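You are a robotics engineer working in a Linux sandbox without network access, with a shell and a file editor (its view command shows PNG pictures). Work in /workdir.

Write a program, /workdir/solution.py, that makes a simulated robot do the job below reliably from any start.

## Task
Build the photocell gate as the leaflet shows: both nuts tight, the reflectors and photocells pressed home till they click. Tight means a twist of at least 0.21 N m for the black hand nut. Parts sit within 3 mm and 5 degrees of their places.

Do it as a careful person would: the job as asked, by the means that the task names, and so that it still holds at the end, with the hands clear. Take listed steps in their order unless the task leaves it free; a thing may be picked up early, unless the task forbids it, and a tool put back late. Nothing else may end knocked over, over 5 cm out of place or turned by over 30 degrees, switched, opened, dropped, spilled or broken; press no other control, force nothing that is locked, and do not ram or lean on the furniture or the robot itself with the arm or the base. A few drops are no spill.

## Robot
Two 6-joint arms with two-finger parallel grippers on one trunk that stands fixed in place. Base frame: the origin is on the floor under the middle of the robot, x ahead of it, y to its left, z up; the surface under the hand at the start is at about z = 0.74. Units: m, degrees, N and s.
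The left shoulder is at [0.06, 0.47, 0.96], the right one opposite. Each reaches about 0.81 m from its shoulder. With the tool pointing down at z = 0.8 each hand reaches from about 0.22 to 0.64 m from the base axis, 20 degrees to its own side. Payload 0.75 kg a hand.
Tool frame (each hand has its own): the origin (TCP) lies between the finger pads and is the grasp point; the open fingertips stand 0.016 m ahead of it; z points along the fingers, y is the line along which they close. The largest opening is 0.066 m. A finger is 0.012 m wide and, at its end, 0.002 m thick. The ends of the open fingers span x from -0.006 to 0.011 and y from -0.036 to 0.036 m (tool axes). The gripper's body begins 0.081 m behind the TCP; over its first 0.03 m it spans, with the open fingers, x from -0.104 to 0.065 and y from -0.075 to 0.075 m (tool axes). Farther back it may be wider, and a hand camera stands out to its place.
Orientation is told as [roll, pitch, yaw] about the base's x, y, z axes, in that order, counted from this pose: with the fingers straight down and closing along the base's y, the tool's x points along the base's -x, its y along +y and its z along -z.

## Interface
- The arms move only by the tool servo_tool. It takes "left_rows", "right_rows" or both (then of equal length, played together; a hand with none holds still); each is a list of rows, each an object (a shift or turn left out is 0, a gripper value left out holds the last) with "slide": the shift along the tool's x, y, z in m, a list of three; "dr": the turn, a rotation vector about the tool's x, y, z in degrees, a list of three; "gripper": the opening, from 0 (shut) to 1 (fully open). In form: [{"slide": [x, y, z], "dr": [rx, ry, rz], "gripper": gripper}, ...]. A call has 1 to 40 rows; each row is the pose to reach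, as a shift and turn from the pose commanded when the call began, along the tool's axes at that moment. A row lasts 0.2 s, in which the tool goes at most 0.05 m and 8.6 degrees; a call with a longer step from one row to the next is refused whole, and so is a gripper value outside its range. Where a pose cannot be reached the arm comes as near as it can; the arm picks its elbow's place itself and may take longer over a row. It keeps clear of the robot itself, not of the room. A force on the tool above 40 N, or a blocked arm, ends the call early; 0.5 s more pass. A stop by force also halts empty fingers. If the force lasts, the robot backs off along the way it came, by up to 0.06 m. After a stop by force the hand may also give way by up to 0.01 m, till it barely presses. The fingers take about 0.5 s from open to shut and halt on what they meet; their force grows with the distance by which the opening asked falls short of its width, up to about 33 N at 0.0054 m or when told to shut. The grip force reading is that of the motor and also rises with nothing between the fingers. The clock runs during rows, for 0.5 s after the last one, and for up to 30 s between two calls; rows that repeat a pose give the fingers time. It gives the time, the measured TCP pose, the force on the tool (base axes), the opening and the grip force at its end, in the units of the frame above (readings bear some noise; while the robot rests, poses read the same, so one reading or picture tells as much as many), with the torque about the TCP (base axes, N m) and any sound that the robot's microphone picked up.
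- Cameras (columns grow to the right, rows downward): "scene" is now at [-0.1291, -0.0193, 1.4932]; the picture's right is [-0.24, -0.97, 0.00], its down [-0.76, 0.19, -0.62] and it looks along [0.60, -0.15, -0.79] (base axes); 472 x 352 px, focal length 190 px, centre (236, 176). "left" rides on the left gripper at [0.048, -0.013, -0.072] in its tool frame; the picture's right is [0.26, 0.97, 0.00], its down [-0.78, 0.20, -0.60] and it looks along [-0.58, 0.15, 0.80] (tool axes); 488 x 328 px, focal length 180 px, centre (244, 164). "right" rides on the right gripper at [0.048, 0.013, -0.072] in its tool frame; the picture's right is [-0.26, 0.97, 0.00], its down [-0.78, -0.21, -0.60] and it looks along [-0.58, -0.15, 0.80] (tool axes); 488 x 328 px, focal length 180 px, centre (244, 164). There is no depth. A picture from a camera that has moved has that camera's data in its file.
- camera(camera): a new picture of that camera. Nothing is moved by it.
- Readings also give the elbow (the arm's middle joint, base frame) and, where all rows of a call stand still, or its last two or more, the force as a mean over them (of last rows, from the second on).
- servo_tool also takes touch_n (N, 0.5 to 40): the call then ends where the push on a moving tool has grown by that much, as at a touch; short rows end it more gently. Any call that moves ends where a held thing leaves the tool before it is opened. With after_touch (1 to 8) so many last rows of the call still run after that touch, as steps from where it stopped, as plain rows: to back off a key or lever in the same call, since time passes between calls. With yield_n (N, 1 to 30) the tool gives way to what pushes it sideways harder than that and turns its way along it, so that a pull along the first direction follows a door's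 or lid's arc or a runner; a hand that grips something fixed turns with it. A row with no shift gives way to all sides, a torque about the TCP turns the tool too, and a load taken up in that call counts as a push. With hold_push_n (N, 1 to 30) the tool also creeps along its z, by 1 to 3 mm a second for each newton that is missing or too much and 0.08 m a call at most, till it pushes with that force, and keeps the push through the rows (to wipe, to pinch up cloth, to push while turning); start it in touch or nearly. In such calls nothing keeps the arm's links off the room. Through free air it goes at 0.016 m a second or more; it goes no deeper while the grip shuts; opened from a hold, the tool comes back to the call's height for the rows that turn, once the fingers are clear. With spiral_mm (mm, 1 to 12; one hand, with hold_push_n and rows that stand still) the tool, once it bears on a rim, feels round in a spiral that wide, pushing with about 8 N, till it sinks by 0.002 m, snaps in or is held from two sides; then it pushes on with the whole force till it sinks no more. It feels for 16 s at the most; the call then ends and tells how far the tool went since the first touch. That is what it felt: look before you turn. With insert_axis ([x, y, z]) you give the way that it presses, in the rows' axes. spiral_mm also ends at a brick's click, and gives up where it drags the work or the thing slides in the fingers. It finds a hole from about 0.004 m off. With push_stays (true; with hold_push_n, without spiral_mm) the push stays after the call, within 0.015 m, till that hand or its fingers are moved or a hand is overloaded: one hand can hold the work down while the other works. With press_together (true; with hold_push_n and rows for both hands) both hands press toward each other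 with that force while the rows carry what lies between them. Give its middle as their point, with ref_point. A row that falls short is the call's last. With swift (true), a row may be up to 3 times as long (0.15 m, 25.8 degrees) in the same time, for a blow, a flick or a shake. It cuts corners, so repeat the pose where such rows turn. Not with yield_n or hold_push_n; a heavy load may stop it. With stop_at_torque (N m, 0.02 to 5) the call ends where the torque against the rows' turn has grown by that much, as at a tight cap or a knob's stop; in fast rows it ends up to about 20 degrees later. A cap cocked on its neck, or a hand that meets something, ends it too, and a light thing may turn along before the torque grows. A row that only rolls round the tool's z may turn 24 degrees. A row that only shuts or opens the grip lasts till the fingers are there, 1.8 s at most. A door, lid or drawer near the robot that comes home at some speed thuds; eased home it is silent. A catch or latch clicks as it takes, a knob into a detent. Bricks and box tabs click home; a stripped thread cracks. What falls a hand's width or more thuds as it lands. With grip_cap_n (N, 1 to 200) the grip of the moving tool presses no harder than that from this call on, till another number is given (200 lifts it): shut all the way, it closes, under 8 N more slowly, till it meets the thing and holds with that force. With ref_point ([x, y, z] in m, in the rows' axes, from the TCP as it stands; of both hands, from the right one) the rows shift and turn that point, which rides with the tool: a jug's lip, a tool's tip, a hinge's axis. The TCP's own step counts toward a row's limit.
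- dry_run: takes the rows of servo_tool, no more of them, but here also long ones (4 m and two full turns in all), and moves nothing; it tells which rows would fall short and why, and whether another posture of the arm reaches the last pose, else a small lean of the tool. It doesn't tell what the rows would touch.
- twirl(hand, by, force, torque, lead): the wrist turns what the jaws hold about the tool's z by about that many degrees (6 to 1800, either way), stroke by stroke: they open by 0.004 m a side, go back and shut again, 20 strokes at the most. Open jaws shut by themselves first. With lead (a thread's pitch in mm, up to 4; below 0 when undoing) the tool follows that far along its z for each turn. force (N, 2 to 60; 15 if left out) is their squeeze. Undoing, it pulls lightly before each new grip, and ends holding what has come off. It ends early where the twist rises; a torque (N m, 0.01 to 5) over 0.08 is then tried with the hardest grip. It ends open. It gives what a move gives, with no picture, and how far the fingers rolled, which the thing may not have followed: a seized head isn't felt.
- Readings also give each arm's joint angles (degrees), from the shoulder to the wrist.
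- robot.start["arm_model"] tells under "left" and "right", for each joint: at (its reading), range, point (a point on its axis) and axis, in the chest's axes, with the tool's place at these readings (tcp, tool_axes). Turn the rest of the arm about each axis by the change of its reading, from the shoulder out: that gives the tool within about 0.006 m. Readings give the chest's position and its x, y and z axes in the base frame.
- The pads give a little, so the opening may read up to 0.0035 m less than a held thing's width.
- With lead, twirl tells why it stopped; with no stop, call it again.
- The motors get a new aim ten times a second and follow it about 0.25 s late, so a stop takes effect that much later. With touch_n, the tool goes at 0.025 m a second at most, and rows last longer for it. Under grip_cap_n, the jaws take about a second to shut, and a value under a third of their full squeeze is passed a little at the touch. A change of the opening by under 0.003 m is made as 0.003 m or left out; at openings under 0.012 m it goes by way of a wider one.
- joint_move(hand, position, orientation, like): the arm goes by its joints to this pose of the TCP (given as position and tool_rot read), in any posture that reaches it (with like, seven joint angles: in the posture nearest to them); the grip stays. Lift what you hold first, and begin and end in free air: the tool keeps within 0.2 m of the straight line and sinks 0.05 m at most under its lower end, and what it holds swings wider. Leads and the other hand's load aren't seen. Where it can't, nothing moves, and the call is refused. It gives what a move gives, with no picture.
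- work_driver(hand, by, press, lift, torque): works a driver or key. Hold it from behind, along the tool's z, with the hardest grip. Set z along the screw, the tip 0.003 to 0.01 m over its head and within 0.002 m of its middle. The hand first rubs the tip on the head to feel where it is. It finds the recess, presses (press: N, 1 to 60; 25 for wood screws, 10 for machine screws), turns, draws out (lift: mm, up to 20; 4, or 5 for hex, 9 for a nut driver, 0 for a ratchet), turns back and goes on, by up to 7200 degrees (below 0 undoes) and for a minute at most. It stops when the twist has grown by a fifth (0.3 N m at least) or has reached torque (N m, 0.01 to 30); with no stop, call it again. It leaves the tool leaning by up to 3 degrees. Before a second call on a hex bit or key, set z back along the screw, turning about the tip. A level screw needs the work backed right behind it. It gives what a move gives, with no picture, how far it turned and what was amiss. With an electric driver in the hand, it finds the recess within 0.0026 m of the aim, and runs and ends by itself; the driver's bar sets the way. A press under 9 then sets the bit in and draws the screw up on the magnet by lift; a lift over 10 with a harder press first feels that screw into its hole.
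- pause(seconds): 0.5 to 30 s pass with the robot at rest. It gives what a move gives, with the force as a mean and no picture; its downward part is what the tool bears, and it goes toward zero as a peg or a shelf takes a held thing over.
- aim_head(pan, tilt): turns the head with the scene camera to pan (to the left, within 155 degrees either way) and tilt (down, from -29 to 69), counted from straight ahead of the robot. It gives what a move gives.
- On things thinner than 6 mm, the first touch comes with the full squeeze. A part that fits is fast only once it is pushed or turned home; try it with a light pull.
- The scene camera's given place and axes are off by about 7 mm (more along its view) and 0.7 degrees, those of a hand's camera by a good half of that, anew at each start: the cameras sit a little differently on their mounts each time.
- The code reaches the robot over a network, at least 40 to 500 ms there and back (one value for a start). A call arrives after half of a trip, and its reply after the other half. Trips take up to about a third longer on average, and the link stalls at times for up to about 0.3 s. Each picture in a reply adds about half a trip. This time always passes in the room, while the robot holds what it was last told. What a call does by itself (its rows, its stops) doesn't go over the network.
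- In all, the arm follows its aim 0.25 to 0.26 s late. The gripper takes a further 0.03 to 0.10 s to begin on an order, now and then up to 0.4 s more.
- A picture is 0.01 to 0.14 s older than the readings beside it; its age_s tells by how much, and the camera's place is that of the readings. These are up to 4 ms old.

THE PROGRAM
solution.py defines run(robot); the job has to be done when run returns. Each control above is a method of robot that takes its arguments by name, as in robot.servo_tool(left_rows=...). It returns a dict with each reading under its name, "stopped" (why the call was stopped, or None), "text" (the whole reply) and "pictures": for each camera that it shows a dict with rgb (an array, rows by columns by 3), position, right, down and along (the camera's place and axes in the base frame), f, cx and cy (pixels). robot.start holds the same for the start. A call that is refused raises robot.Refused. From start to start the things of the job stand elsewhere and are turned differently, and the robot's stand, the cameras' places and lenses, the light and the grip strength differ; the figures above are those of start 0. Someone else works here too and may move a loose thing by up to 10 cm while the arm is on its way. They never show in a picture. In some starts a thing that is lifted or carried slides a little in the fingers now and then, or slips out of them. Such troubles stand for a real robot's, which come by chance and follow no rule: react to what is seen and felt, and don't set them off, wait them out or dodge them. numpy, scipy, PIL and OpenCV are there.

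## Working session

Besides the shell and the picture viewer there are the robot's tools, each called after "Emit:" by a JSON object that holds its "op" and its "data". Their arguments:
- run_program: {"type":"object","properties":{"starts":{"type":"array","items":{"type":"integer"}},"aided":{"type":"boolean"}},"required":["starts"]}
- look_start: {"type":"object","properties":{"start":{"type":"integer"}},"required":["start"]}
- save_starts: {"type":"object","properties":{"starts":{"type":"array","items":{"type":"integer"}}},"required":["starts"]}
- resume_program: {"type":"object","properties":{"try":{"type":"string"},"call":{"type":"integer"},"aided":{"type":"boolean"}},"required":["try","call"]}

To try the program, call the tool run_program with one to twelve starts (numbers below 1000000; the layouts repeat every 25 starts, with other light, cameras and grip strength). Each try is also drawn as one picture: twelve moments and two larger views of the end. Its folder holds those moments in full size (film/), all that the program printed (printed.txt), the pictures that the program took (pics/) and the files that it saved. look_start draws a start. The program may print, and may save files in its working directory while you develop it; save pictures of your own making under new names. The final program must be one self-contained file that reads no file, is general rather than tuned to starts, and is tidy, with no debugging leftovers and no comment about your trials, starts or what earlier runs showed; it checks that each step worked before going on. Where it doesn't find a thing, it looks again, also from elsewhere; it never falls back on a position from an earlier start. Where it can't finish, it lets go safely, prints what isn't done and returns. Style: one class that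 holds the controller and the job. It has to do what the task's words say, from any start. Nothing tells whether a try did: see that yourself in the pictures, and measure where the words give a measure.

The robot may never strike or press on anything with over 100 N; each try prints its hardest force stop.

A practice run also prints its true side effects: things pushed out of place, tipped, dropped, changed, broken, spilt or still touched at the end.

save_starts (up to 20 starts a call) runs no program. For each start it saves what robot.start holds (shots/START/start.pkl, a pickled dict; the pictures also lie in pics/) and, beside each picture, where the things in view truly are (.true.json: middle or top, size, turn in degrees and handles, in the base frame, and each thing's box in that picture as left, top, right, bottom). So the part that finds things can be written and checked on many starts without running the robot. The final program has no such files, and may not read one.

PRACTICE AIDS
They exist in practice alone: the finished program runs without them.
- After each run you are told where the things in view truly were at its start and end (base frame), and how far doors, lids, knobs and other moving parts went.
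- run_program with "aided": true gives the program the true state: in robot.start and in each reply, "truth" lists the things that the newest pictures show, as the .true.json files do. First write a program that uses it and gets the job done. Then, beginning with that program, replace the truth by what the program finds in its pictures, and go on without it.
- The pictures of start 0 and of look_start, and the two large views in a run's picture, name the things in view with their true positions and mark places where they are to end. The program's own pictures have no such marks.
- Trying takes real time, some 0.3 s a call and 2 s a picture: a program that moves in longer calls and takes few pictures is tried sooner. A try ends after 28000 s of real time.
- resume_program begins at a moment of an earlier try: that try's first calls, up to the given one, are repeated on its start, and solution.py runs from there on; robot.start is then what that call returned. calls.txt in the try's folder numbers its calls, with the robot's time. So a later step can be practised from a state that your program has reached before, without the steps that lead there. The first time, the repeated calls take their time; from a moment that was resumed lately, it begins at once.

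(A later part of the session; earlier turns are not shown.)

```bash
cd /workdir && cat src/c_filter.py
```

```text
# ---------------------------------------------------------------- the job

DEG = np.pi / 180
ARM_DOUBT = np.r_[[2 * DEG] * 6, [5 * MM] * 3, 0.5 * DEG, 0.5 * DEG, 0, [0.7 * MM] * 3, [0.3 * DEG] * 3]
LOCAL_DOUBT = np.repeat([0.5 * MM, 0.15 * DEG], 3)
SCENE_DOUBT = np.repeat([7 * MM, 0.7 * DEG], 3)
UPRIGHT, ON_SIDE = np.eye(4), turn(X, 90)
# For each kind: how many there are, the colour that shows it, where that colour lies on it, the least and the most
# of it (square millimetres), and its resting poses with the turn after which they repeat.
KINDS = {
    "leaflet": Record(count=1, colour=GREY, spot=(0, 35, 70), area=(8000, 2e5), rests=[(UPRIGHT, 360)]),
    "base": Record(count=1, colour=BLUE, spot=(0, 0, 12), area=(3000, 35000), rests=[(UPRIGHT, 180)]),
    "stand": Record(count=1, colour=BLACK, spot=(0, 0, 5), area=(800, 6000), rests=[(UPRIGHT, 180)]),
    "rack": Record(count=1, colour=BLACK, spot=(0, 0, 22), area=(2500, 16000), rests=[(UPRIGHT, 180)]),
    "bar": Record(count=1, colour=GREY, spot=(0, 0, 8), area=(1500, 16000), rests=[(UPRIGHT, 180), (ON_SIDE, 180)]),
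    "block": Record(count=2, colour=GREEN, spot=(0, 0, 15), area=(400, 5500), rests=[(UPRIGHT, 180), (ON_SIDE, 180)]),
    "reflector": Record(count=3, colour=RED, spot=(0, 0, 7), area=(200, 1600), rests=[(UPRIGHT, 0), (ON_SIDE, 180)]),
    "photocell": Record(count=3, colour=ORANGE, spot=(0, 0, 8), area=(30, 700), rests=[(UPRIGHT, 0), (ON_SIDE, 360)]),
    "nut": Record(count=2, colour=BLACK, spot=(0, 0, 8), area=(250, 1800), rests=[(UPRIGHT, 0), (ON_SIDE, 180)]),
    "post": Record(count=2, colour=GREY, spot=(0, 0, 56), area=(500, 3500), rests=[(ON_SIDE, 360), (UPRIGHT, 90)]),
}
FIXED = ("leaflet", "rack", "stand")
# For each kind, in millimetres: its width between the fingers, the turn after which it looks the same, the heights
# at which it is gripped, the leans of the hand with which it can be fitted, the height of its seat on the base, and
# how far it goes on from where it first touches.
HANDLING = {
    "reflector": Record(width=30, period=15, heights=(10.5, 13), leans=(0,), seat=14, depth=6),
    "post": Record(width=15, period=90, heights=(85, 100), leans=(0, -10, -20, -30), seat=13.7, depth=24),
    "block": Record(width=28, period=180, heights=(25,), leans=(0, -10, -20), seat=38, depth=89),
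    "bar": Record(width=32, period=180, heights=(10.5, 13, 15.8), leans=(0, -10, -20, -30), seat=127, depth=30),
    "nut": Record(width=30, period=15, heights=(11.5, 14), leans=(0,), seat=142, depth=15),
    "photocell": Record(width=18, period=15, heights=(54,), leans=(0,), seat=100, depth=40),
    "base": Record(width=30, period=90, heights=(26,)),
}
# Parts that hide their places from the camera, and from how far aside (tool axes) those places are first looked at.
LOOK_FROM = {"bar": (0.06, -0.035, 0), "nut": (-0.03, 0, 0), "block": (0, 0, 0)}
PAD = np.array([3, 0, 10]) * MM
PLAY, HOVER = 14, 0.045
HANDOVER = np.array([0.29, -0.01])
PARK = {"left": frame([0.3, 0.45, 1.03]) @ DOWN, "right": frame([0.3, -0.45, 1.03]) @ DOWN}
SAG = np.array([0, -1.05, -0.55, 0, 0, 0])
FRICTION = np.array([0.25, 0.65, 0.45, 0.12, 0.05, 0.25])
STIFFNESS = np.array([3.3, 3.3, 3.3, 0.9, 0.9, 0.21])
LEAST_STEP = np.array([0.05, 0.1, 0.1, 0.04, 0.04, 0.3])
JOINT_SPARE = np.array([3, 0.6, 6, 8, 4, 14])


class Setback(Exception):
    """A step did not work out and has to be begun again."""


def doubts(slide, rise, tilt, spin):
    """Standard deviations of a pose, from millimetres and degrees."""
    return np.r_[np.array([slide, slide, rise]) * MM, np.array([tilt, tilt, spin]) * DEG]


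def on_table(kind, pose):
    return lifted(pose, 0.3 * MM - over_table(MODELS[kind], pose))


@lru_cache(None)
def grasp_set(kind, purpose):
    """Tool poses in a part's frame, to fit it, to move it, or (given a place along it) to tow it."""
    handling, towing = HANDLING[kind], purpose in POST_PLACES
    leans = handling.leans if purpose == "fit" else range(-50, 1, 5) if towing else range(-180, 180, 5)
    rolls = (0, -7, 7, -14, 14) if towing and kind == "bar" else (0,)
    asides = (0, 3, 6) if purpose == "move" else (-PAD[0] / MM,) if kind == "nut" else (0,)
    choices = grid(handling.heights, range(0, 360, handling.period), leans, rolls, asides)
    poses = [frame(np.array([purpose if towing else 0, 0, height]) * MM) @ turn(Z, spin) @ turn(X, roll) @ turn(Y, lean)
             @ DOWN @ frame(-PAD - X * aside * MM) for height, spin, lean, roll, aside in choices]
    return Record(poses=np.array(poses), roll=0.3 if towing else 0.14,
                  costs=np.minimum(np.abs(choices[:, 0] - handling.heights[0]) / 4, 1.5) + np.abs(choices[:, 3]) / 7 + choices[:, 4] / 2)


def towed(start, end, pull, shares):
    """Poses of a long thing after shares of a straight pull at a place along it: it trails like a cart."""
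    hitch, trail = apply(start, X * end), wrap(heading(start[:3, 0] * end) - heading(pull))
    swings = 2 * np.degrees(np.arctan(np.tan(trail * DEG / 2) * np.exp(-np.array(shares) * norm(pull) / 0.23))) - trail
    return [frame(hitch + np.r_[pull, 0] * share) @ turn(Z, swing) @ frame(-hitch) @ start
            for share, swing in zip(shares, swings)]


class GateBuilder:
    def __init__(self, robot):
        self.robot, self.reading = robot, robot.start
        self.random = np.random.default_rng(0)
        self.eye = {hand: find_eye(hand, robot.start["pictures"][hand], self.opening(hand)) for hand in HANDS}
        self.errors = {"left": np.zeros(24), "right": np.zeros(24), "scene": np.zeros(6)}
        self.rows = {"left": slice(0, 24), "right": slice(24, 48), "scene": slice(48, 54)}
        self.covariance = np.diag(np.r_[ARM_DOUBT, LOCAL_DOUBT, ARM_DOUBT, LOCAL_DOUBT, SCENE_DOUBT] ** 2)
        self.last_look = {hand: self.tool(hand) for hand in HANDS}
        self.things, self.table_edge, self.base, self.fitted = [], None, None, {}
        self.aim = {hand: self.joints(hand) + SAG for hand in HANDS}
        self.aim_known, self.sounds = dict.fromkeys(HANDS, False), ""

    # ------------------------------------------------------------ what is known

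    def opening(self, hand):
        return self.reading[hand + "_gripper_width"]

    def joints(self, hand):
        axes = Rotation.from_euler("xyz", self.reading[hand + "_tool_rot"], degrees=True).as_matrix()
        return backward(hand, frame(self.reading[hand + "_position"], axes) @ DOWN)

    def tool(self, hand):
        return calibrated(hand, self.joints(hand), self.errors[hand])

    def pose(self, thing):
        if thing.parent is None:
            return thing.local
        return (self.tool(thing.parent) if thing.parent in HANDS else self.pose(thing.parent)) @ thing.local

    def middle(self, thing):
        return apply(self.pose(thing), thing.shape.middle)

    def all_of(self, kind):
        return [thing for thing in self.things if thing.kind == kind]

    def add(self, kind, parent, local, spread):
        used = [thing.rows.start for thing in self.things]
        first = next(row for row in range(self.rows["scene"].stop, 10 ** 4, 6) if row not in used)
        self.covariance = np.pad(self.covariance, (0, max(0, first + 6 - len(self.covariance))))
        thing = Record(rows=slice(first, first + 6), kind=kind, shape=MODELS[kind], trust=1, fit=None, seat=None)
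        self.things.append(thing)
        self.attach(thing, parent, local, spread)
        return thing

    def forget(self, thing):
        self.things = [other for other in self.things if other is not thing and other.parent is not thing]

    def knows(self, thing):
        return any(other is thing for other in self.things)

    def attach(self, thing, parent, local, spread):
        """Lets a thing go with a hand, with the base or with the table (None) from now on."""
        thing.parent, thing.local = parent, local
        self.covariance[thing.rows] = self.covariance[:, thing.rows] = 0
        self.loosen(thing, spread)

    def loosen(self, thing, spread):
        """Adds doubt about a thing's pose: in its parent's axes, about the grasp point or else its own origin."""
        lever = adjoint(inverse(thing.local) @ frame((0, 0, 0) if thing.parent in HANDS else thing.local[:3, 3]))
        self.covariance[thing.rows, thing.rows] += lever * spread ** 2 @ lever.T

    def correct(self, change):
        self.errors = {name: errors + change[self.rows[name]] for name, errors in self.errors.items()}
        for thing in self.things:
            thing.local = thing.local @ twist(change[thing.rows])

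    def off_table(self, points):
        """How far points lie outside the table's edge (below zero: inside)."""
        return (points[..., :2] @ self.table_edge[:, :2].T + self.table_edge[:, 2]).max(-1)

    # ------------------------------------------------------------ seeing

    def camera_pose(self, view, errors=None):
        errors = self.errors[view.camera] if errors is None else errors
        if view.camera == "scene":
            return view.given @ twist(errors)
        return calibrated(view.camera, view.joints, errors) @ self.eye[view.camera]

    def fingers(self, opening):
        return [np.diag([1, side, 1, 1]) @ frame(Y * opening / 2) for side in (1, -1)]

    def take_view(self, camera):
        picture = self.robot.camera(camera=camera)["pictures"][camera]
        axes = Rotation.from_matrix(np.c_[picture["right"], picture["down"], picture["along"]]).as_matrix()
        view = Record(camera=camera, focal=picture["f"], centre=np.array([picture["cx"], picture["cy"]]) - 0.5,
                      size=np.array(picture["rgb"].shape[1::-1]), given=frame(picture["position"], axes), fingers=[])
        if camera in HANDS:
            view.joints = backward(camera, view.given @ inverse(CAMERA[camera]))
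            view.fingers = [(FINGER, inverse(self.eye[camera]) @ pose, MM) for pose in self.fingers(self.opening(camera))]
            self.forget_local_error(camera)
        view.clear = ~grown(sum((silhouette(view, FINGER, pose) for _, pose, _ in view.fingers), np.zeros(view.size[::-1])), 2)
        ground = self.ground(view)
        near = np.all(np.abs(ground[..., :2] - [0.5, 0]) < [0.25, 0.45], -1)
        describe(view, picture["rgb"].astype(np.float32), near & view.clear)
        if self.table_edge is None:
            solid = cv2.morphologyEx(view.table.astype(np.uint8), cv2.MORPH_OPEN, np.ones((5, 5)))
            labels = cv2.connectedComponents(solid)[1]
            top = labels == np.bincount(labels[near & (solid > 0)]).argmax()
            self.table_edge = ConvexHull(cv2.approxPolyDP(cv2.convexHull(np.float32(ground[top, :2])), 0.02, True)[:, 0]).equations
        return view

    def forget_local_error(self, hand):
        """What the calibration leaves unexplained holds only near the pose where it was seen."""
        moved = untwist(inverse(self.last_look[hand]) @ self.tool(hand))
        kept = 0.9 * np.exp(-norm(moved[:3]) / 0.12 - norm(moved[3:]) / 0.7)
        rows = slice(self.rows[hand].stop - 6, self.rows[hand].stop)
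        self.errors[hand][18:] *= kept
        self.covariance[rows] *= kept
        self.covariance[:, rows] *= kept
        self.covariance[rows, rows] += np.diag(LOCAL_DOUBT ** 2) * (1 - kept ** 2)
        self.last_look[hand] = self.tool(hand)

    def ground(self, view, pixels=None, height=TABLE):
        """Where the rays through pixels (all, if left out) meet a level plane."""
        if pixels is None:
            pixels = np.dstack(np.meshgrid(*map(np.arange, view.size)))
        camera = self.camera_pose(view)
        rays = (pixels - view.centre) / view.focal @ camera[:3, :2].T + camera[:3, 2]
        return camera[:3, 3] + rays * (height - camera[2, 3]) / np.minimum(rays[..., 2:], -1e-3)

    def placed(self, view):
        """Every thing's pose in the camera's frame."""
        to_camera = inverse(self.camera_pose(view))
        return [inverse(self.eye[view.camera]) @ thing.local if thing.parent == view.camera else to_camera @ self.pose(thing)
                for thing in self.things]

    def outlines(self, view, things):
        """For those of the things that show: the thing, its pose in the camera's frame and its edges."""
        poses, found = self.placed(view), []
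        for thing, pose in zip(self.things, poses):
            if any(thing is other for other in things):
                others = [(other.shape, at, 0.5 * MM) for other, at in zip(self.things, poses) if other is not thing]
                edges = outline(view, thing.shape, pose, view.fingers + others)
                if edges.weights.sum() > 3:
                    found.append((thing, pose, edges))
        return found

    def lever(self, view, thing, pose):
        """How a thing's twist in the camera's frame depends on the filter's state."""
        lever = np.zeros((6, len(self.covariance)))
        lever[:, thing.rows] = adjoint(pose)
        if thing.parent != view.camera:
            lever[:, self.rows[view.camera]] = -view.lever
            if thing.parent is not None:
                lever[:, thing.parent.rows] = adjoint(pose @ inverse(thing.local))
        return lever

    def refine(self, view, shape, pose, covariance, blockers):
        """Fits one model alone, with its doubt given as a twist in the camera's frame. Gives the twist and the fit."""
        edges = outline(view, shape, pose, blockers)
        if edges.weights.sum() < 3:
            return np.zeros(6), None
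        change = search(view, edges, covariance, self.random)[0]
        for reach in (3, 2, 2):
            edges = outline(view, shape, twist(change) @ pose, blockers)
            if edges.weights.sum() < 3:
                return np.zeros(6), None
            fit = measure(view, edges, reach)
            change = np.linalg.solve(np.eye(6) + covariance @ fit.matrix, covariance @ (fit.vector + fit.matrix @ change))
        return change, fit

    def fit_things(self, view, things):
        """Moves the filter's state so that the things fit the picture. Gives the new covariance."""
        total = np.zeros(len(self.covariance))
        shown = self.outlines(view, things)
        standing = sorted((item for item in shown if item[0].parent != view.camera), key=lambda item: -item[2].weights.sum())
        if standing:
            lever = self.lever(view, *standing[0][:2])
            spread = lever @ self.covariance @ lever.T
            edges = Record(**{name: np.concatenate([getattr(item[2], name) for item in standing])
                              for name in ("points", "normals", "weights", "colours")})
            if doubt(view, edges, spread) > 1.5:
                total = self.covariance @ lever.T @ np.linalg.solve(spread, search(view, edges, spread, self.random)[0])
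                self.correct(total)
                shown = self.outlines(view, things)
        for thing, pose, edges in shown:
            spread = adjoint(pose) @ self.covariance[thing.rows, thing.rows] @ adjoint(pose).T
            if doubt(view, edges, spread) > 1.5 and edges.weights.sum() > 8 and thing.kind not in FIXED:
                change = np.zeros(len(total))
                change[thing.rows] = adjoint(inverse(pose)) @ search(view, edges, spread, self.random)[0]
                self.correct(change)
                total = total + change
        covariance = self.covariance
        for reach in (5, 3, 2, 2):
            levers, matrix, vector = [], [], []
            for thing, pose, edges in self.outlines(view, things):
                thing.fit, lever = measure(view, edges, reach), self.lever(view, thing, pose)
                levers.append(lever)
                matrix.append(thing.fit.matrix @ lever)
                vector.append(thing.fit.vector + matrix[-1] @ total)
            if levers:
                spread, matrix = self.covariance @ np.vstack(levers).T, np.vstack(matrix)
                gain = spread @ np.linalg.inv(np.eye(len(matrix)) + matrix @ spread)
                change = gain @ np.concatenate(vector) - total
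                self.correct(change)
                total, covariance = total + change, self.covariance - gain @ (matrix @ self.covariance)
        return (covariance + covariance.T) / 2

    def track(self, view):
        """Updates the filter from a picture, leaving out things that are not where they were."""
        camera = self.camera_pose(view)
        view.lever = np.transpose([untwist(inverse(camera) @ self.camera_pose(view, self.errors[view.camera] + 1e-6 * step)) / 1e-6
                                   for step in np.eye(len(self.errors[view.camera]))])
        for thing in self.things:
            thing.fit = None
            if thing.parent is None and thing.kind not in FIXED + ("base",):
                self.loosen(thing, doubts(0.15, 0, 0, 0.1))
        things = [thing for thing in self.things if thing.kind != "leaflet"
                  and (thing.parent not in HANDS or thing.parent == view.camera)]
        errors, poses = self.errors, [thing.local for thing in self.things]
        while True:
            covariance = self.fit_things(view, things)
            good = [thing for thing in things if thing.fit and self.fits(thing.fit)]
            if not any(thing.fit and not self.fits(thing.fit) for thing in things):
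                break
            self.errors, things = errors, good
            for thing, pose in zip(self.things, poses):
                thing.local = pose
        self.covariance = covariance
        for thing in self.things:
            if thing.fit and thing.fit.share > 0.5 and thing.fit.size > 10:
                gone = thing.fit.fill < 0.15 and thing.fit.match < 0.35
                thing.trust = min(thing.trust + (1 if self.fits(thing.fit) else -2 if gone else -1), 3)

    @staticmethod
    def fits(fit):
        return fit.match > 0.45 and fit.fill > 0.25

    def detect(self, view, kind):
        """Looks for things of a kind in those parts of the picture that nothing known explains."""
        wanted, to_camera, found = KINDS[kind], inverse(self.camera_pose(view)), False
        count, labels, stats, centres = cv2.connectedComponentsWithStats(np.uint8(view.free & (view.colours[wanted.colour] > 0.5)))
        for label in 1 + np.argsort(-stats[1:, 4])[:8]:
            sure = [thing for thing in self.all_of(kind) if thing.trust > 0 and (not thing.fit or self.fits(thing.fit))]
            if (wanted.count == 1 or kind == "post") and len(sure) >= wanted.count:
                break
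            blob = (labels == label) & view.free
            blur = apply(to_camera, self.ground(view, centres[label]))[2] / view.focal / MM
            if blob.sum() >= 8 and wanted.area[0] < blob.sum() * blur ** 2 < wanted.area[1]:
                pose = self.explain(view, kind, blob, wanted.rests if blur < 3.5 or kind == "post" else wanted.rests[:1])
                if pose is not None:
                    self.admit(kind, pose, doubts(2 + 2 * blur, 0.3, 0.1, 3))
                    self.account_for(view, MODELS[kind], to_camera @ pose)
                    found = True
        return found

    @staticmethod
    def account_for(view, shape, pose):
        view.free &= ~grown(silhouette(view, shape, pose), 6 if shape is MODELS["leaflet"] else 2)
        view.known.append((shape, pose, 0.5 * MM))

    def explain(self, view, kind, blob, rests):
        """The resting pose of a kind of thing that explains a patch of its colour, if there is one."""
        shape, to_camera, blockers = MODELS[kind], inverse(self.camera_pose(view)), view.fingers + view.known
        pixels, guesses = np.argwhere(blob)[:, ::-1], []
        for rest, period in rests:
            spot = apply(on_table(kind, rest), np.array(KINDS[kind].spot) * MM)
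            points = self.ground(view, pixels, spot[2])
            middle, long = points.mean(0), norm((rest[:3, :3] @ shape.half)[:2]) > 0.05
            if long:
                axis = np.linalg.eigh(np.cov(points[:, :2].T))[1][:, 1]
                yaws = heading(axis) - (90 if kind == "post" else 0) + np.arange(0, period, 180)
            else:
                yaws = np.arange(0, max(period, 1), 20)
            for yaw in yaws:
                pose = frame(middle) @ turn(Z, yaw) @ frame(-spot) @ on_table(kind, rest)
                lever = adjoint(to_camera @ frame(middle) @ turn(Z, yaw))
                spread = lever * doubts(0.2 * shape.radius / MM if long else 4, 0.5, 0.3, 8 * (period > 0)) ** 2 @ lever.T
                edges = outline(view, shape, to_camera @ pose, blockers)
                if edges.weights.sum() > 5:
                    change, score = search(view, edges, spread, self.random)
                    guesses.append((score + 0.2 * (rest is UPRIGHT), twist(change) @ to_camera @ pose, spread / 9, rest))
        best, chosen = 0, None
        for _, pose, spread, rest in sorted(guesses, key=lambda guess: -guess[0])[:3]:
            change, fit = self.refine(view, shape, pose, spread, blockers)
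            pose = twist(change) @ pose
            if fit and fit.match > (0.55 if rest is UPRIGHT else 0.7) and fit.fill > 0.4 and fit.share > 0.4:
                covered = grown(silhouette(view, shape, pose), 1)[blob].mean()
                score = fit.match + 0.5 * fit.fill + covered + 0.12 * (rest is UPRIGHT)
                if covered > 0.6 and score > best and all(gap(shape, pose, *known[:2]) > -5 * MM for known in view.known):
                    best, chosen = score, self.rested(kind, inverse(to_camera) @ pose)
        return chosen

    @staticmethod
    def rested(kind, pose):
        """A pose laid exactly on the table, with the axis that is nearest to upright made so."""
        axes = np.vstack([pose[:3, :3].T, -pose[:3, :3].T])
        up = axes[axes[:, 2].argmax()]
        middle = apply(pose, MODELS[kind].middle)
        return on_table(kind, frame(middle) @ turn(unit(np.cross(up, Z)), angle(up, Z)) @ frame(-middle) @ pose)

    def admit(self, kind, pose, spread):
        """Enters a thing that was found, in place of the one that it most likely is."""
        middle = apply(pose, MODELS[kind].middle)
        same = [thing for thing in self.all_of(kind) if KINDS[kind].count == 1
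                or thing.parent is None and norm(self.middle(thing) - middle) < 0.02]
        if kind == "stand":
            for thing in same:
                self.forget(thing)
            stand = self.add(kind, None, pose, spread)
            stand.shape = MODELS["empty stand"]
            for x in STAND_PLACES:
                self.add("post", stand, frame((x * MM, 0, 5 * MM)), doubts(0.4, 0.3, 0.5, 1.5))
        elif same:
            flipped = kind == "base" and same[0].local[:3, 0] @ pose[:3, 0] < 0
            self.attach(same[0], None, pose @ turn(Z, 180 * flipped), spread)
            same[0].trust, same[0].fit = 1, None
        else:
            self.add(kind, None, pose, spread)

    def look(self, camera):
        """Takes a picture, updates what is known, and finds things that are new or have moved."""
        view = self.take_view(camera)
        self.track(view)
        view.free, view.known = view.clear & (self.off_table(self.ground(view)) < -5 * MM), []
        for thing, pose in zip(self.things, self.placed(view)):
            if thing.parent is not None or not thing.fit or self.fits(thing.fit) or thing.trust > 1 and thing.kind in FIXED:
                self.account_for(view, thing.shape, pose)
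        found = [self.detect(view, kind) for kind in KINDS if kind != ("post" if camera == "scene" else "leaflet")]
        for thing in self.things:
            if thing.trust < 0 and thing.parent is None and thing.kind not in FIXED + ("base",):
                self.forget(thing)
        if any(found):
            trusts = [thing.trust for thing in self.things]
            self.track(view)
            for thing, trust in zip(self.things, trusts):
                thing.trust = trust
        return view
```

```bash
cd /workdir && cat src/d_motion.py
```

```text
    # ------------------------------------------------------------ moving

    def call(self, control, **arguments):
        self.reading = {**self.reading, **getattr(self.robot, control)(**arguments)}
        self.sounds += self.reading["text"].lower()

    def joints_for(self, hand, pose, rounds=3):
        """Joint readings at which the tool truly has a pose."""
        joints = backward(hand, pose)
        for _ in range(rounds):
            joints = backward(hand, forward(hand, joints) @ inverse(calibrated(hand, joints, self.errors[hand])) @ pose)
        return joints

    def reaches(self, hand, pose, spare=1.0):
        if norm(pose[:3, 3] - pose[:3, 2] * WRIST - SHOULDER[hand]) > 0.61:
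            return False
        joints = self.joints_for(hand, pose, 1)
        return bool(np.all(joints > JOINT_LOW + spare * JOINT_SPARE) and np.all(joints < JOINT_HIGH - spare * JOINT_SPARE))

    def held(self, hand):
        return next((thing for thing in self.things if thing.parent == hand), None)

    def obstacles(self, *left_out):
        return [(thing.shape, self.pose(thing), 0.008 * (thing.kind == "leaflet")) for thing in self.things
                if thing.parent not in HANDS and not any(thing is other for other in left_out)]

    @staticmethod
    def room(shape, pose, obstacles):
        return min((gap(shape, pose, other, at) - margin for other, at, margin in obstacles), default=FAR)

    def send(self, hand, rows, **options):
        """One call of the servo. Where the robot changes the commanded pose by itself, the aim becomes a guess."""
        self.call("servo_tool", **{hand + "_rows": rows}, **options)
        if self.reading["stopped"] or "hold_push_n" in options:
            self.lose_aim(hand)
        return not self.reading["stopped"]

    def lose_aim(self, hand):
        self.aim[hand], self.aim_known[hand] = self.joints(hand) + SAG, False

    def command(self, hand, steps, opening=None, **options):
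        """Commands a series of joint angles. Tells whether the arm got through unstopped."""
        rows = []
        for before, after in zip([self.aim[hand]] + steps, steps):
            change = untwist(inverse(forward(hand, before)) @ forward(hand, after))
            count = int(max(norm(change[:3]) / 0.03, norm(change[3:]) / 0.13, np.abs(after - before).max() / 8.2)) + 1
            rows += [before + (after - before) * (k + 1) / count for k in range(count)]
        grip = {} if opening is None else {"gripper": min(opening / WIDEST, 1)}
        for first in range(0, len(rows), 40):
            start, self.aim[hand] = inverse(forward(hand, self.aim[hand])), rows[:first + 40][-1]
            changes = [untwist(start @ forward(hand, joints)) for joints in rows[first:first + 40]]
            if not self.send(hand, [dict(slide=change[:3].tolist(), dr=np.degrees(change[3:]).tolist(), **grip)
                                    for change in changes], **options):
                return False
        return True

    def follow(self, hand, poses, opening=None, **options):
        """Moves the tool through true poses, with each joint's command ahead by its friction."""
        steps, before = [], self.joints(hand)
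        lead = np.clip(self.aim[hand] - before - SAG, -FRICTION, FRICTION)
        for pose in poses:
            joints = self.joints_for(hand, pose, 2)
            lead = np.clip(lead + 4 * (joints - before), -FRICTION, FRICTION)
            steps.append(np.clip(joints + SAG + lead, JOINT_LOW, JOINT_HIGH))
            before = joints
        return self.command(hand, steps, opening, **options)

    def glide(self, hand, goal, step=6 * MM, opening=None, **options):
        """Moves the tool on a straight line and slows down at its end."""
        start = self.tool(hand)
        poses = line(start, goal, step)
        return self.follow(hand, poses[:-1] + line(([start] + poses)[-2], goal, step / 2.5), opening, **options)

    def swings(self, hand, point):
        """For a degree of each joint: how far a point of the tool goes, and how far the tool turns about the upright."""
        joints, columns = self.joints(hand), []
        for step in np.eye(6) / 2:
            before, after = (calibrated(hand, joints + side * step, self.errors[hand]) for side in (-1, 1))
            columns.append(np.r_[apply(after, point) - apply(before, point), untwist(after @ inverse(before))[5]])
        return np.transpose(columns)

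    def nudges(self, hand, point, shifts):
        """Turns of the wrist's light joints that shift a point of the tool sideways."""
        return np.array(shifts) @ np.pad(np.linalg.pinv(self.swings(hand, point)[[0, 1, 3], 3:])[:, :2].T, ((0, 0), (3, 0)))

    def bear(self, hand, point, forces, shifts=((0, 0),)):
        """Bears down with a point of the tool, by the give of the joints: a series of forces, and shifts sideways."""
        yields = -np.outer(forces, self.swings(hand, point)[2]) / DEG / STIFFNESS
        return self.command(hand, list(self.joints(hand) + SAG + yields + self.nudges(hand, point, shifts)))

    def settle(self, hand, goal, point, tolerance):
        """Brings a point of the tool to where it is in the goal pose. The last bit is left to the wrist."""
        for _ in range(5):
            joints, miss = self.joints(hand), apply(goal, point) - apply(self.tool(hand), point)
            near = abs(miss[2]) < 2.5 * MM and norm(untwist(inverse(goal) @ self.tool(hand))[3:]) < 1.2 * DEG
            if near and norm(miss[:2]) < tolerance:
                return
            change = self.joints_for(hand, goal) - joints
            if near and norm(miss[:2]) < 2.5 * MM:
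                change = 0.8 * self.nudges(hand, point, miss[:2])
            lead, way = self.aim[hand] - joints - SAG, np.sign(change)
            target = joints + SAG + np.where(np.abs(change) > LEAST_STEP, change + way * np.maximum(way * lead, FRICTION), 0.5 * lead)
            if not self.command(hand, list(np.linspace(self.aim[hand], target, 4)[1:]) + [target]):
                return

    def grip(self, hand, opening):
        """Sets the opening (millimetres; 0 grips) and tells what it has become."""
        self.command(hand, [self.aim[hand]] * 3, opening)
        return self.opening(hand) / MM

    def find_aim(self, hand):
        """In free air: makes the commanded pose a known one again."""
        if not self.aim_known[hand]:
            joints = np.clip(self.joints(hand) + SAG, JOINT_LOW + 1, JOINT_HIGH - 1)
            pose = forward(hand, joints) @ DOWN
            self.call("joint_move", hand=hand, position=pose[:3, 3].tolist(),
                      orientation=Rotation.from_matrix(pose[:3, :3]).as_euler("xyz", degrees=True).tolist())
            self.aim[hand], self.aim_known[hand] = joints, True

    def raised(self, hand, pose, height):
        """A pose lifted to a height, and drawn toward the shoulder as far as the arm's reach asks for."""
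        pose = lifted(pose, max(height - pose[2, 3], 0))
        for _ in range(12):
            if self.reaches(hand, pose, 0.5):
                break
            pose = frame(unit((SHOULDER[hand] - pose[:3, 3] + pose[:3, 2] * WRIST) * [1, 1, 0]) * 0.01) @ pose
        return pose

    def route(self, hand, goal):
        """The lowest way to a pose on which the hand and its load keep clear of everything."""
        start, load, obstacles = self.tool(hand), self.held(hand), self.obstacles()
        shapes = [(gripper(hand, round(self.opening(hand) / MM) if load else WIDEST), np.eye(4))]
        shapes += [(load.shape, load.local)] if load else []

        def free(pose):
            return min(min(self.room(shape, pose @ local, obstacles), over_table(shape, pose @ local)) for shape, local in shapes)

        ends, best = [(pose, free(pose) - 2 * MM) for pose in (start, goal)], (-np.inf, None)
        for height in np.r_[0, max(start[2, 3], goal[2, 3]) + np.arange(0, 0.26, 0.025)]:
            first, last = self.raised(hand, start, height), self.raised(hand, goal, height)
            a, b = self.joints_for(hand, first), self.joints_for(hand, last)
            count = int(max(norm(first[:3, 3] - last[:3, 3]) / 0.022, np.abs(a - b).max() / 7)) + 2
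            middle = [calibrated(hand, joints, self.errors[hand]) for joints in np.linspace(a, b, count)]
            poses, spare = line(start, first, 0.015) + middle + [last] + line(last, goal, 0.012), np.inf
            for pose in poses:
                wanted = min([0.018] + [least + 0.15 * norm((pose - end)[:2, 3]) for end, least in ends])
                spare = min(spare, free(pose) - wanted)
                if spare < best[0]:
                    break
            if spare > best[0]:
                best = (spare, poses)
            if spare >= 0:
                break
        return best[1]

    def travel(self, hand, goal, opening=None):
        """Takes a hand through free air to a pose, with the other arm out of its way."""
        other = HANDS[hand == "left"]
        if goal is not PARK[hand] and norm(self.tool(other)[:3, 3] - PARK[other][:3, 3]) > 0.1:
            self.travel(other, PARK[other], WIDEST)
        for _ in range(3):
            self.find_aim(hand)
            if self.follow(hand, self.route(hand, goal), opening):
                break
            self.check_load(hand)
            self.glide(hand, self.raised(hand, self.tool(hand), self.tool(hand)[2, 3] + 0.04))
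        self.check_load(hand)

    def check_load(self, hand):
        """Raises Setback if the fingers have lost what they held."""
        load = self.held(hand)
        if load and self.opening(hand) / MM < 0.5 * HANDLING[load.kind].width:
            self.forget(load)
            raise Setback(f"the {load.kind} slipped out of the fingers")
```

```bash
cd /workdir && cat src/e_plan.py src/f_job.py
```

```text
    # ------------------------------------------------------------ planning

    @staticmethod
    def awkward(hand, tool):
        """A cost for a tool pose: leaning, a turned wrist and a stretched arm are worse."""
        joints = backward(hand, tool)
        return (angle(tool[:3, 2], -Z) / 25 + (joints[5] / 90) ** 2 + (joints[3] / 40) ** 2 + ramp(-joints[2], -55, -30)
                + 1.5 * ramp(joints[1], 64, 70)
                + 2 * (norm(tool[:2, 2]) > 0.1) * max(0, tool[2, 0]))

    def workable(self, hand, kind, tool, obstacles, rise=0.0):
        """The room around a hand that comes down to a tool pose and opens there; below zero if it cannot."""
        shape, above = gripper(hand, HANDLING[kind].width + PLAY), lifted(tool, rise + HOVER)
        if over_table(shape, tool) < 1.5 * MM or not (self.reaches(hand, tool) and self.reaches(hand, above, 0.5)):
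            return -1
        return min(self.room(shape, pose, obstacles) for pose in [tool] + line(tool, above, 0.03)) - 2.5 * MM

    def picks(self, hand, thing, pose, grasps, obstacles):
        """The grasps that can be taken on a thing at a pose, with their costs, the best first."""
        tools = pose @ grasps.poses
        wrists = tools[:, :3, 3] - tools[:, :3, 2] * WRIST - SHOULDER[hand]
        likely = np.flatnonzero((tools[:, 2, 2] < -0.45) & (np.abs(tools[:, 2, 1]) < grasps.roll) & (norm(wrists) < 0.61))
        queue = [(grasps.costs[k] + self.awkward(hand, tools[k]), False, k) for k in likely]
        heapify(queue)
        while queue:
            cost, checked, k = heappop(queue)
            if checked:
                yield cost, grasps.poses[k]
                continue
            room = self.workable(hand, thing.kind, tools[k], obstacles, 0.02 * (thing.parent is not None))
            if room > -4 * MM:
                heappush(queue, (cost + 3 * ramp(-room, -0.012, 0) - 2 * min(room, 0) / MM, True, k))

    def entries(self, kind, place):
        """The poses, all alike, at which a part begins to go on at its place."""
        base = self.pose(self.base)
        if kind in ("reflector", "post"):
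            mouth = apply(base, np.array([place, 0, HANDLING[kind].seat + HANDLING[kind].depth]) * MM)
        elif kind == "photocell":
            mouth = apply(self.pose(self.fitted["bar", 0]), np.array([place, 0, 15]) * MM)
        elif kind == "bar":
            tips = [apply(self.pose(self.fitted["post", x]), Z * 143 * MM) for x in POST_PLACES]
            mouth, base = np.mean(tips, 0), turn(Z, heading(tips[1] - tips[0]) - heading(base[:3, 0])) @ base
        else:
            mouth = apply(self.pose(self.fitted["post", place]), Z * (113 if kind == "block" else 143) * MM)
        return [frame(mouth, base[:3, :3]) @ turn(Z, spin) for spin in range(90 * (kind == "block"), 360, HANDLING[kind].period)]

    def best_entry(self, kind, place, grasp):
        """The cost and the number of the best of those poses for a grasp, if the hand has room at any."""
        obstacles = self.obstacles(*[self.fitted["post", place]] if kind == "block" else [])
        depth, options = HANDLING[kind].depth * MM, []
        tools = [lifted(entry, -depth) @ grasp for entry in self.entries(kind, place)]
        for cost, k in sorted((self.awkward("left", tool), k) for k, tool in enumerate(tools)):
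            if options and cost > min(options)[0]:
                break
            room = self.workable("left", kind, tools[k], obstacles, depth + 0.03 * (kind == "block")) + 2 * MM
            if room > 0:
                options.append((cost + 2 * ramp(-room, -0.008, 0), k))
        return min(options, default=None)

    def fitting_grasp(self, thing, pose, place):
        """The cost of the best grasp with which the left hand takes a part from a pose to its place, and the grasp."""
        if pose[2, 2] < 0.9:
            return None
        for cost, grasp in islice(self.picks("left", thing, pose, grasp_set(thing.kind, "fit"), self.obstacles(thing)), 12):
            if place is None or self.best_entry(thing.kind, place, grasp):
                return cost, grasp
        return None

    def free_spots(self, thing, obstacles):
        """Places on the table for a thing with their costs, the best first: roomy, and near the left arm."""
        spots = grid(np.arange(0.2, 0.7, 0.02), np.arange(-0.4, 0.6, 0.02))
        points = np.vstack([apply(pose, shape.probes) for shape, pose, _ in obstacles])
        needs = 0.7 * np.clip(points[:, 2] - TABLE - 0.05, 0, 0.09)
        size = norm(thing.shape.half[:2]) if thing.kind != "bar" else 0.03
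        room = np.min([cKDTree(points[needs >= need, :2]).query(spots)[0] - need
                       for need in (0, 0.02, 0.04, 0.06) if np.any(needs >= need)], 0) - size
        reach = norm(spots - SHOULDER["left"][:2])
        costs = (3 * ramp(-room, -0.05, 0) + 15 * np.maximum(reach - 0.53, 0) + 3 * (reach > 0.56)
                 + 2 * norm(spots - self.middle(thing)[:2]) + 2 * ramp(self.off_table(spots), -0.1, -0.03))
        good = np.flatnonzero((room > 5 * MM) & (self.off_table(spots) < -0.025 - size) & (reach > 0.27))
        return np.c_[costs, spots][good[np.argsort(costs[good])]]

    def put_down_pose(self, hand, thing, grasp, spots, obstacles, rests):
        """The cost of the best pose in which a hand can set a thing down with a grasp, and that pose."""
        best = (np.inf, None)
        for rest_cost, rest in rests:
            rest = on_table(thing.kind, frame(-(rest[:3, :3] @ thing.shape.middle)) @ rest)
            tool = rest @ grasp
            if abs(tool[2, 1]) > 0.3 or over_table(gripper(hand, HANDLING[thing.kind].width + PLAY), tool) < 1.5 * MM:
                continue
            for cost, *spot in spots[norm(spots[:, 1:] - SHOULDER[hand][:2]) < 0.59 + WRIST * norm(tool[:2, 2])][:40]:
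                if rest_cost + cost + angle(tool[:3, 2], -Z) / 25 > best[0]:
                    break
                for swing in (0, 30, -30, 60, -60):
                    yaw = heading(spot - SHOULDER[hand][:2]) + swing - heading(np.cross(tool[:3, 1], Z))
                    pose = frame((*spot, 0)) @ turn(Z, yaw) @ rest
                    total = rest_cost + cost + self.awkward(hand, pose @ grasp)
                    if (total < best[0] and self.workable(hand, thing.kind, pose @ grasp, obstacles) > 4 * MM
                            and self.room(thing.shape, pose, obstacles) > 0.012):
                        best = (total, pose)
        return best

    @staticmethod
    def rests(thing, grasp):
        """Resting attitudes that a grasp allows, each with a cost that grows as it is farther from upright."""
        sideways = turn(grasp[:3, 1] * [1, 1, 0] / norm(grasp[:2, 1]), 90)
        return [(0, UPRIGHT), (20, sideways), (20, inverse(sideways)), (40, ON_SIDE @ ON_SIDE)]

    def plan_move(self, thing, keep_out=()):
        """The hand, the grasp and the new pose that best bring a thing upright within the left arm's reach."""
        obstacles, best = self.obstacles(thing), (np.inf, None)
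        spots = self.free_spots(thing, obstacles + list(keep_out))
        for hand in HANDS:
            tried, least = [], np.min(spots[norm(spots[:, 1:] - SHOULDER[hand][:2]) < 0.66, 0], initial=50)
            for cost, grasp in self.picks(hand, thing, self.pose(thing), grasp_set(thing.kind, "move"), obstacles):
                if cost + least > best[0] or len(tried) > 30:
                    break
                attitude = np.r_[grasp[2, :3], grasp[2, 3] * 20]
                if not any(norm(attitude - other) < 0.01 for other in tried):
                    tried.append(attitude)
                    more, pose = self.put_down_pose(hand, thing, grasp, spots, obstacles, self.rests(thing, grasp))
                    if cost + more < best[0]:
                        best = (cost + more, (hand, grasp, pose))
        return best[1]

    def base_trouble(self, pose):
        """How hard it is to build on the base at a pose: out of the left arm's reach, or where its hand needs room."""
        stations = apply(pose, np.array([[x, 0, 0] for x in POST_PLACES + PEG_PLACES]) * MM)[:, :2]
        reach, shoulder = norm(stations - SHOULDER["left"][:2]), SHOULDER["left"][:2]
        needed = [(HANDOVER, 0.17)] + [(self.middle(post)[:2], 0.145) for post in self.all_of("post") if post.seat is None]
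        needed += [(shoulder + 0.58 * unit(bar.local[:2, 3] - shoulder), 0.17) for bar in self.all_of("bar")
                   if norm(bar.local[:2, 3] - shoulder) > 0.58]
        return (60 * max(reach.max() - 0.5, 0) + 60 * max(0.26 - reach.min(), 0)
                + sum(80 * max(distance - norm(stations - place).min(), 0) for place, distance in needed))

    @staticmethod
    def bar_trouble(pose):
        """How far the left hand has to lean to grip the middle of the bar at a pose."""
        leans = np.arange(-60, 61, 5)
        wrists = apply(pose, np.c_[np.sin(leans * DEG), 0 * leans, np.cos(leans * DEG)] * (WRIST + 0.02)) - SHOULDER["left"]
        return np.min(np.abs(leans) / 12 + 150 * np.maximum(norm(wrists) - 0.575, 0))

    def plan_tow(self, thing, trouble):
        """The cheapest straight pull at one end of a long thing: hand, grasp, poses on the way and parts in the way."""
        start, loose = self.pose(thing), [other for other in self.things if other is not thing and self.is_loose(other)]
        fixed, now, options = self.obstacles(thing, *loose), trouble(start), []
        for end in POST_PLACES:
            for pull in grid(np.arange(0.24, 0.6, 0.02), np.arange(-0.1, 0.58, 0.02)) - apply(start, X * end * MM)[:2]:
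                if norm(pull) > 0.02 and pull @ start[:2, 0] * np.sign(end) > -0.5 * norm(pull):
                    cost = trouble(towed(start, end * MM, pull, [1])[0])
                    if cost < now - 0.7:
                        options.append((cost + 4 * norm(pull), end, tuple(pull)))
        best = (np.inf, None)
        for cost, end, pull in sorted(options):
            if cost > best[0]:
                break
            poses = towed(start, end * MM, np.array(pull), np.linspace(0, 1, int(norm(np.array(pull)) / 0.025) + 2))
            least = min(self.room(thing.shape, start, fixed) - 2 * MM, 0.012)
            if (self.off_table(apply(poses[-1], thing.shape.hull)).max() > -0.015
                    or any(self.room(thing.shape, pose, fixed) < least for pose in poses[::-1])):
                continue
            in_way = [other for other in loose if min(gap(thing.shape, pose, other.shape, other.local) for pose in poses)
                      < min(gap(thing.shape, start, other.shape, other.local) - 2 * MM, 0.022)]
            cost += 0.7 * len(in_way)
            obstacles = self.obstacles(thing, *in_way)
            for hand in HANDS if cost < best[0] else ():
                for more, grasp in islice(self.picks(hand, thing, start, grasp_set(thing.kind, end), obstacles), 6):
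                    if cost + 0.3 * more < best[0] and all(
                            self.workable(hand, thing.kind, pose @ grasp, obstacles) > 0 for pose in poses[::-2]):
                        best = (cost + 0.3 * more, (hand, grasp, poses, in_way))
        return best[1]

    @staticmethod
    def is_loose(thing):
        return thing.parent is None and thing.kind not in FIXED + ("base",)

    # ------------------------------------------------------------ handling parts

    def peek(self, hand, point, distance=0.3, swing=0):
        """Looks at a point on the table with a hand's camera, if it can."""
        point = np.r_[point[:2], TABLE]
        for lean in range(0, 60, 5):
            tool = turn(Z, heading(point - SHOULDER[hand]) + swing) @ turn(Y, -lean) @ DOWN
            tool = frame(point - apply(tool, CAMERA[hand][:3, 3] + distance * unit(Z - X / 3))) @ tool
            if tool[2, 3] > 0.915 and self.reaches(hand, tool) and self.room(gripper(hand, WIDEST), tool, self.obstacles()) > 0.02:
                self.travel(hand, tool, WIDEST)
                return self.look(hand)
        return None

    def confirm(self, hand, thing, planned):
        """Looks at a thing that is about to be gripped. Raises Setback if it is not as planned."""
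        self.look(hand)
        seen = self.knows(thing) and thing.fit and self.fits(thing.fit)
        change = untwist(inverse(planned) @ self.pose(thing))
        if not seen or norm(change[:3]) > 0.012 or norm(change[3:]) > 10 * DEG:
            raise Setback(f"the {thing.kind} is not where it was")

    def take_hold(self, hand, thing, grasp):
        """Comes down on a thing and closes the fingers on it."""
        width, planned = HANDLING[thing.kind].width, self.pose(thing)
        self.travel(hand, lifted(planned @ grasp, HOVER), WIDEST)
        self.confirm(hand, thing, planned)
        self.glide(hand, lifted(self.pose(thing) @ grasp, 0.018), opening=width + PLAY)
        self.confirm(hand, thing, planned)
        self.glide(hand, self.pose(thing) @ grasp)
        self.settle(hand, self.pose(thing) @ grasp, PAD, 1.2 * MM)
        local = inverse(self.tool(hand)) @ self.pose(thing)
        if not -5 < self.grip(hand, 0) - width < 4:
            self.grip(hand, width + PLAY)
            self.glide(hand, lifted(self.tool(hand), HOVER))
            raise Setback(f"the fingers did not close well on the {thing.kind}")
        # The pads centre the thing and square it up; along them it stays as it was.
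        error = untwist(frame(-PAD) @ local @ grasp @ frame(PAD)) * [1, 0, 1, 0, 1, 0]
        local = frame(PAD) @ twist(error) @ frame(-PAD) @ inverse(grasp)
        self.attach(thing, hand, local, np.r_[np.array([1, 0.4, 1]) * MM, np.array([0.5, 1, 0.5]) * DEG])

    def inspect_load(self, hand):
        """Sees how the held thing sits in the fingers now. Raises Setback if it is gone."""
        thing = self.held(hand)
        self.check_load(hand)
        for slide, swing in ((0.4, 0.7), (4, 12)):
            self.loosen(thing, np.r_[np.array([slide, 0.1, slide]) * MM, np.array([0.1, swing, 0.1]) * DEG])
            self.look(hand)
            if thing.fit and self.fits(thing.fit):
                return

    def pick(self, hand, thing, grasp):
        rise = 0.03 if thing.parent is None else 0.045
        self.take_hold(hand, thing, grasp)
        self.glide(hand, lifted(self.tool(hand), rise))
        self.inspect_load(hand)

    def let_go(self, hand, parent, pose, spread, rise=HOVER):
        """Opens the fingers on a thing that now has a pose, rises, and looks at it."""
        thing = self.held(hand)
        self.grip(hand, HANDLING[thing.kind].width + PLAY)
        self.attach(thing, parent, pose if parent is None else inverse(self.pose(parent)) @ pose, spread)
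        self.glide(hand, lifted(self.tool(hand), rise), 10 * MM)
        self.grip(hand, WIDEST)
        self.look(hand)

    def put_down(self, hand, pose):
        thing = self.held(hand)
        self.travel(hand, lifted(pose @ inverse(thing.local), 0.018))
        self.inspect_load(hand)
        self.glide(hand, lifted(pose @ inverse(thing.local), -1.5 * MM), 4 * MM)
        self.check_load(hand)
        self.let_go(hand, None, self.rested(thing.kind, self.pose(thing)), doubts(2, 0.3, 0.1, 3))

    def move(self, thing, keep_out=()):
        """Takes a loose thing to a better place. Tells whether there was a way to."""
        plan = self.plan_move(thing, keep_out)
        if plan:
            hand, grasp, pose = plan
            self.pick(hand, thing, grasp)
            self.put_down(hand, pose)
        return bool(plan)

    def tow(self, thing, trouble):
        """Slides a long thing to where it gives less trouble, or first moves a part that is in its way."""
        plan = self.plan_tow(thing, trouble)
        if not plan:
            return False
        hand, grasp, poses, in_way = plan
        if in_way:
            return any(self.move(other, [(thing.shape, pose, 0.02) for pose in poses]) for other in in_way)
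        self.take_hold(hand, thing, grasp)
        lag = np.zeros(3)
        for pose in poses[1:] + [poses[-1]] * 2:
            goal = pose @ grasp
            self.follow(hand, line(frame(lag) @ self.tool(hand), frame(lag) @ goal, 0.01))
            lag = lag + 0.8 * (goal - self.tool(hand))[:3, 3] * [1, 1, 0]
            lag *= min(1, 0.055 / norm(lag))
            self.check_load(hand)
        self.follow(hand, line(frame(0.5 * lag) @ self.tool(hand), self.tool(hand), 0.01))
        self.let_go(hand, None, self.rested(thing.kind, self.pose(thing)), doubts(4, 0.3, 0.1, 4))
        return True

    # ------------------------------------------------------------ fitting parts

    def fetch(self, kind, place):
        """Gets a part of a kind into the left hand, gripped so that it can be fitted at a place."""
        for _ in range(8):
            parts = sorted((thing for thing in self.all_of(kind) if thing.seat is None),
                           key=lambda thing: (thing.trust < 2, norm(self.middle(thing)[:2] - HANDOVER)))
            for thing in parts:
                found = self.fitting_grasp(thing, self.pose(thing), place)
                if found:
                    self.pick("left", thing, found[1])
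                    return thing
            if not any(self.tow(thing, self.bar_trouble) if kind == "bar" and self.bar_trouble(thing.local) > 2.5
                       else self.move(thing) for thing in parts):
                break
        raise Setback(f"no {kind} can be got hold of")

    def touch_pose(self, thing, place, entry):
        return self.entries(thing.kind, place)[entry] @ inverse(thing.local)

    def bring(self, thing, place):
        """Carries the held part to above its place, and tells in which of its like poses it is to go on."""
        found = self.best_entry(thing.kind, place, inverse(thing.local))
        if not found:
            raise Setback(f"there is no room to fit the {thing.kind}")
        height, aside = 0.045 if thing.kind == "block" else 0.018, LOOK_FROM.get(thing.kind, (0, 0, 0))
        self.travel("left", lifted(self.touch_pose(thing, place, found[1]), height) @ frame(aside))
        self.inspect_load("left")
        if thing.kind in LOOK_FROM:
            self.glide("left", lifted(self.touch_pose(thing, place, found[1]), height - 7 * MM))
        return found[1]

    def line_up(self, thing, place, entry, shift):
        """Holds the part just above where it goes on, shifted sideways. Gives the tool's pose at first touch."""
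        touch = frame(shift) @ self.touch_pose(thing, place, entry)
        self.glide("left", lifted(touch, 5 * MM), 4 * MM)
        for _ in range(3):
            before = touch @ inverse(self.tool("left"))
            self.inspect_load("left")
            touch = frame(shift) @ self.touch_pose(thing, place, entry)
            change = norm(apply(touch @ inverse(self.tool("left")) - before, self.middle(thing)))
            self.settle("left", lifted(touch, 4 * MM), thing.local[:3, 3], 0.7 * MM)
            if change < 1.5 * MM:
                break
        return touch

    def feel_in(self, thing, touch, enough):
        """Lowers the held part step by step, with a small circling push where it sticks. Tells whether it has sunk in."""
        foot, around = thing.local[:3, 3], np.arange(16) * np.pi / 4

        def sunk():
            return (apply(touch, foot) - apply(self.tool("left"), foot))[2]

        self.glide("left", lifted(touch, -1.5 * MM), 2.5 * MM)
        widths = [3 * MM, 1.5 * MM]
        while sunk() < enough:
            before = sunk()
            self.glide("left", lifted(touch, -before - 3.5 * MM), 2.5 * MM)
            if sunk() < min(before + 1.5 * MM, enough):
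                if not widths:
                    return False
                self.bear("left", foot, [12], np.r_[widths.pop() * np.c_[np.cos(around), np.sin(around)], np.zeros((2, 2))])
        return True

    def survey(self):
        for hand in HANDS:
            self.travel(hand, PARK[hand], WIDEST)
        self.call("aim_head", pan=0, tilt=50)
        self.look("scene")
        self.base = self.all_of("base")[0]
        for hand, side in (("right", -1), ("left", 1)):
            self.peek(hand, self.middle(self.base))
            for x, y in ((0.32, 0.05), (0.58, 0.05), (0.66, 0.3), (0.36, 0.3)):
                self.peek(hand, np.array([x, y * side]))

    def attempt(self, step, *arguments):
        for _ in range(8):
            try:
                if step(*arguments):
                    return
            except Setback as setback:
                print("Setback:", setback)

    def place_base(self):
        return self.base_trouble(self.base.local) < 1.5 or not self.tow(self.base, self.base_trouble)
```

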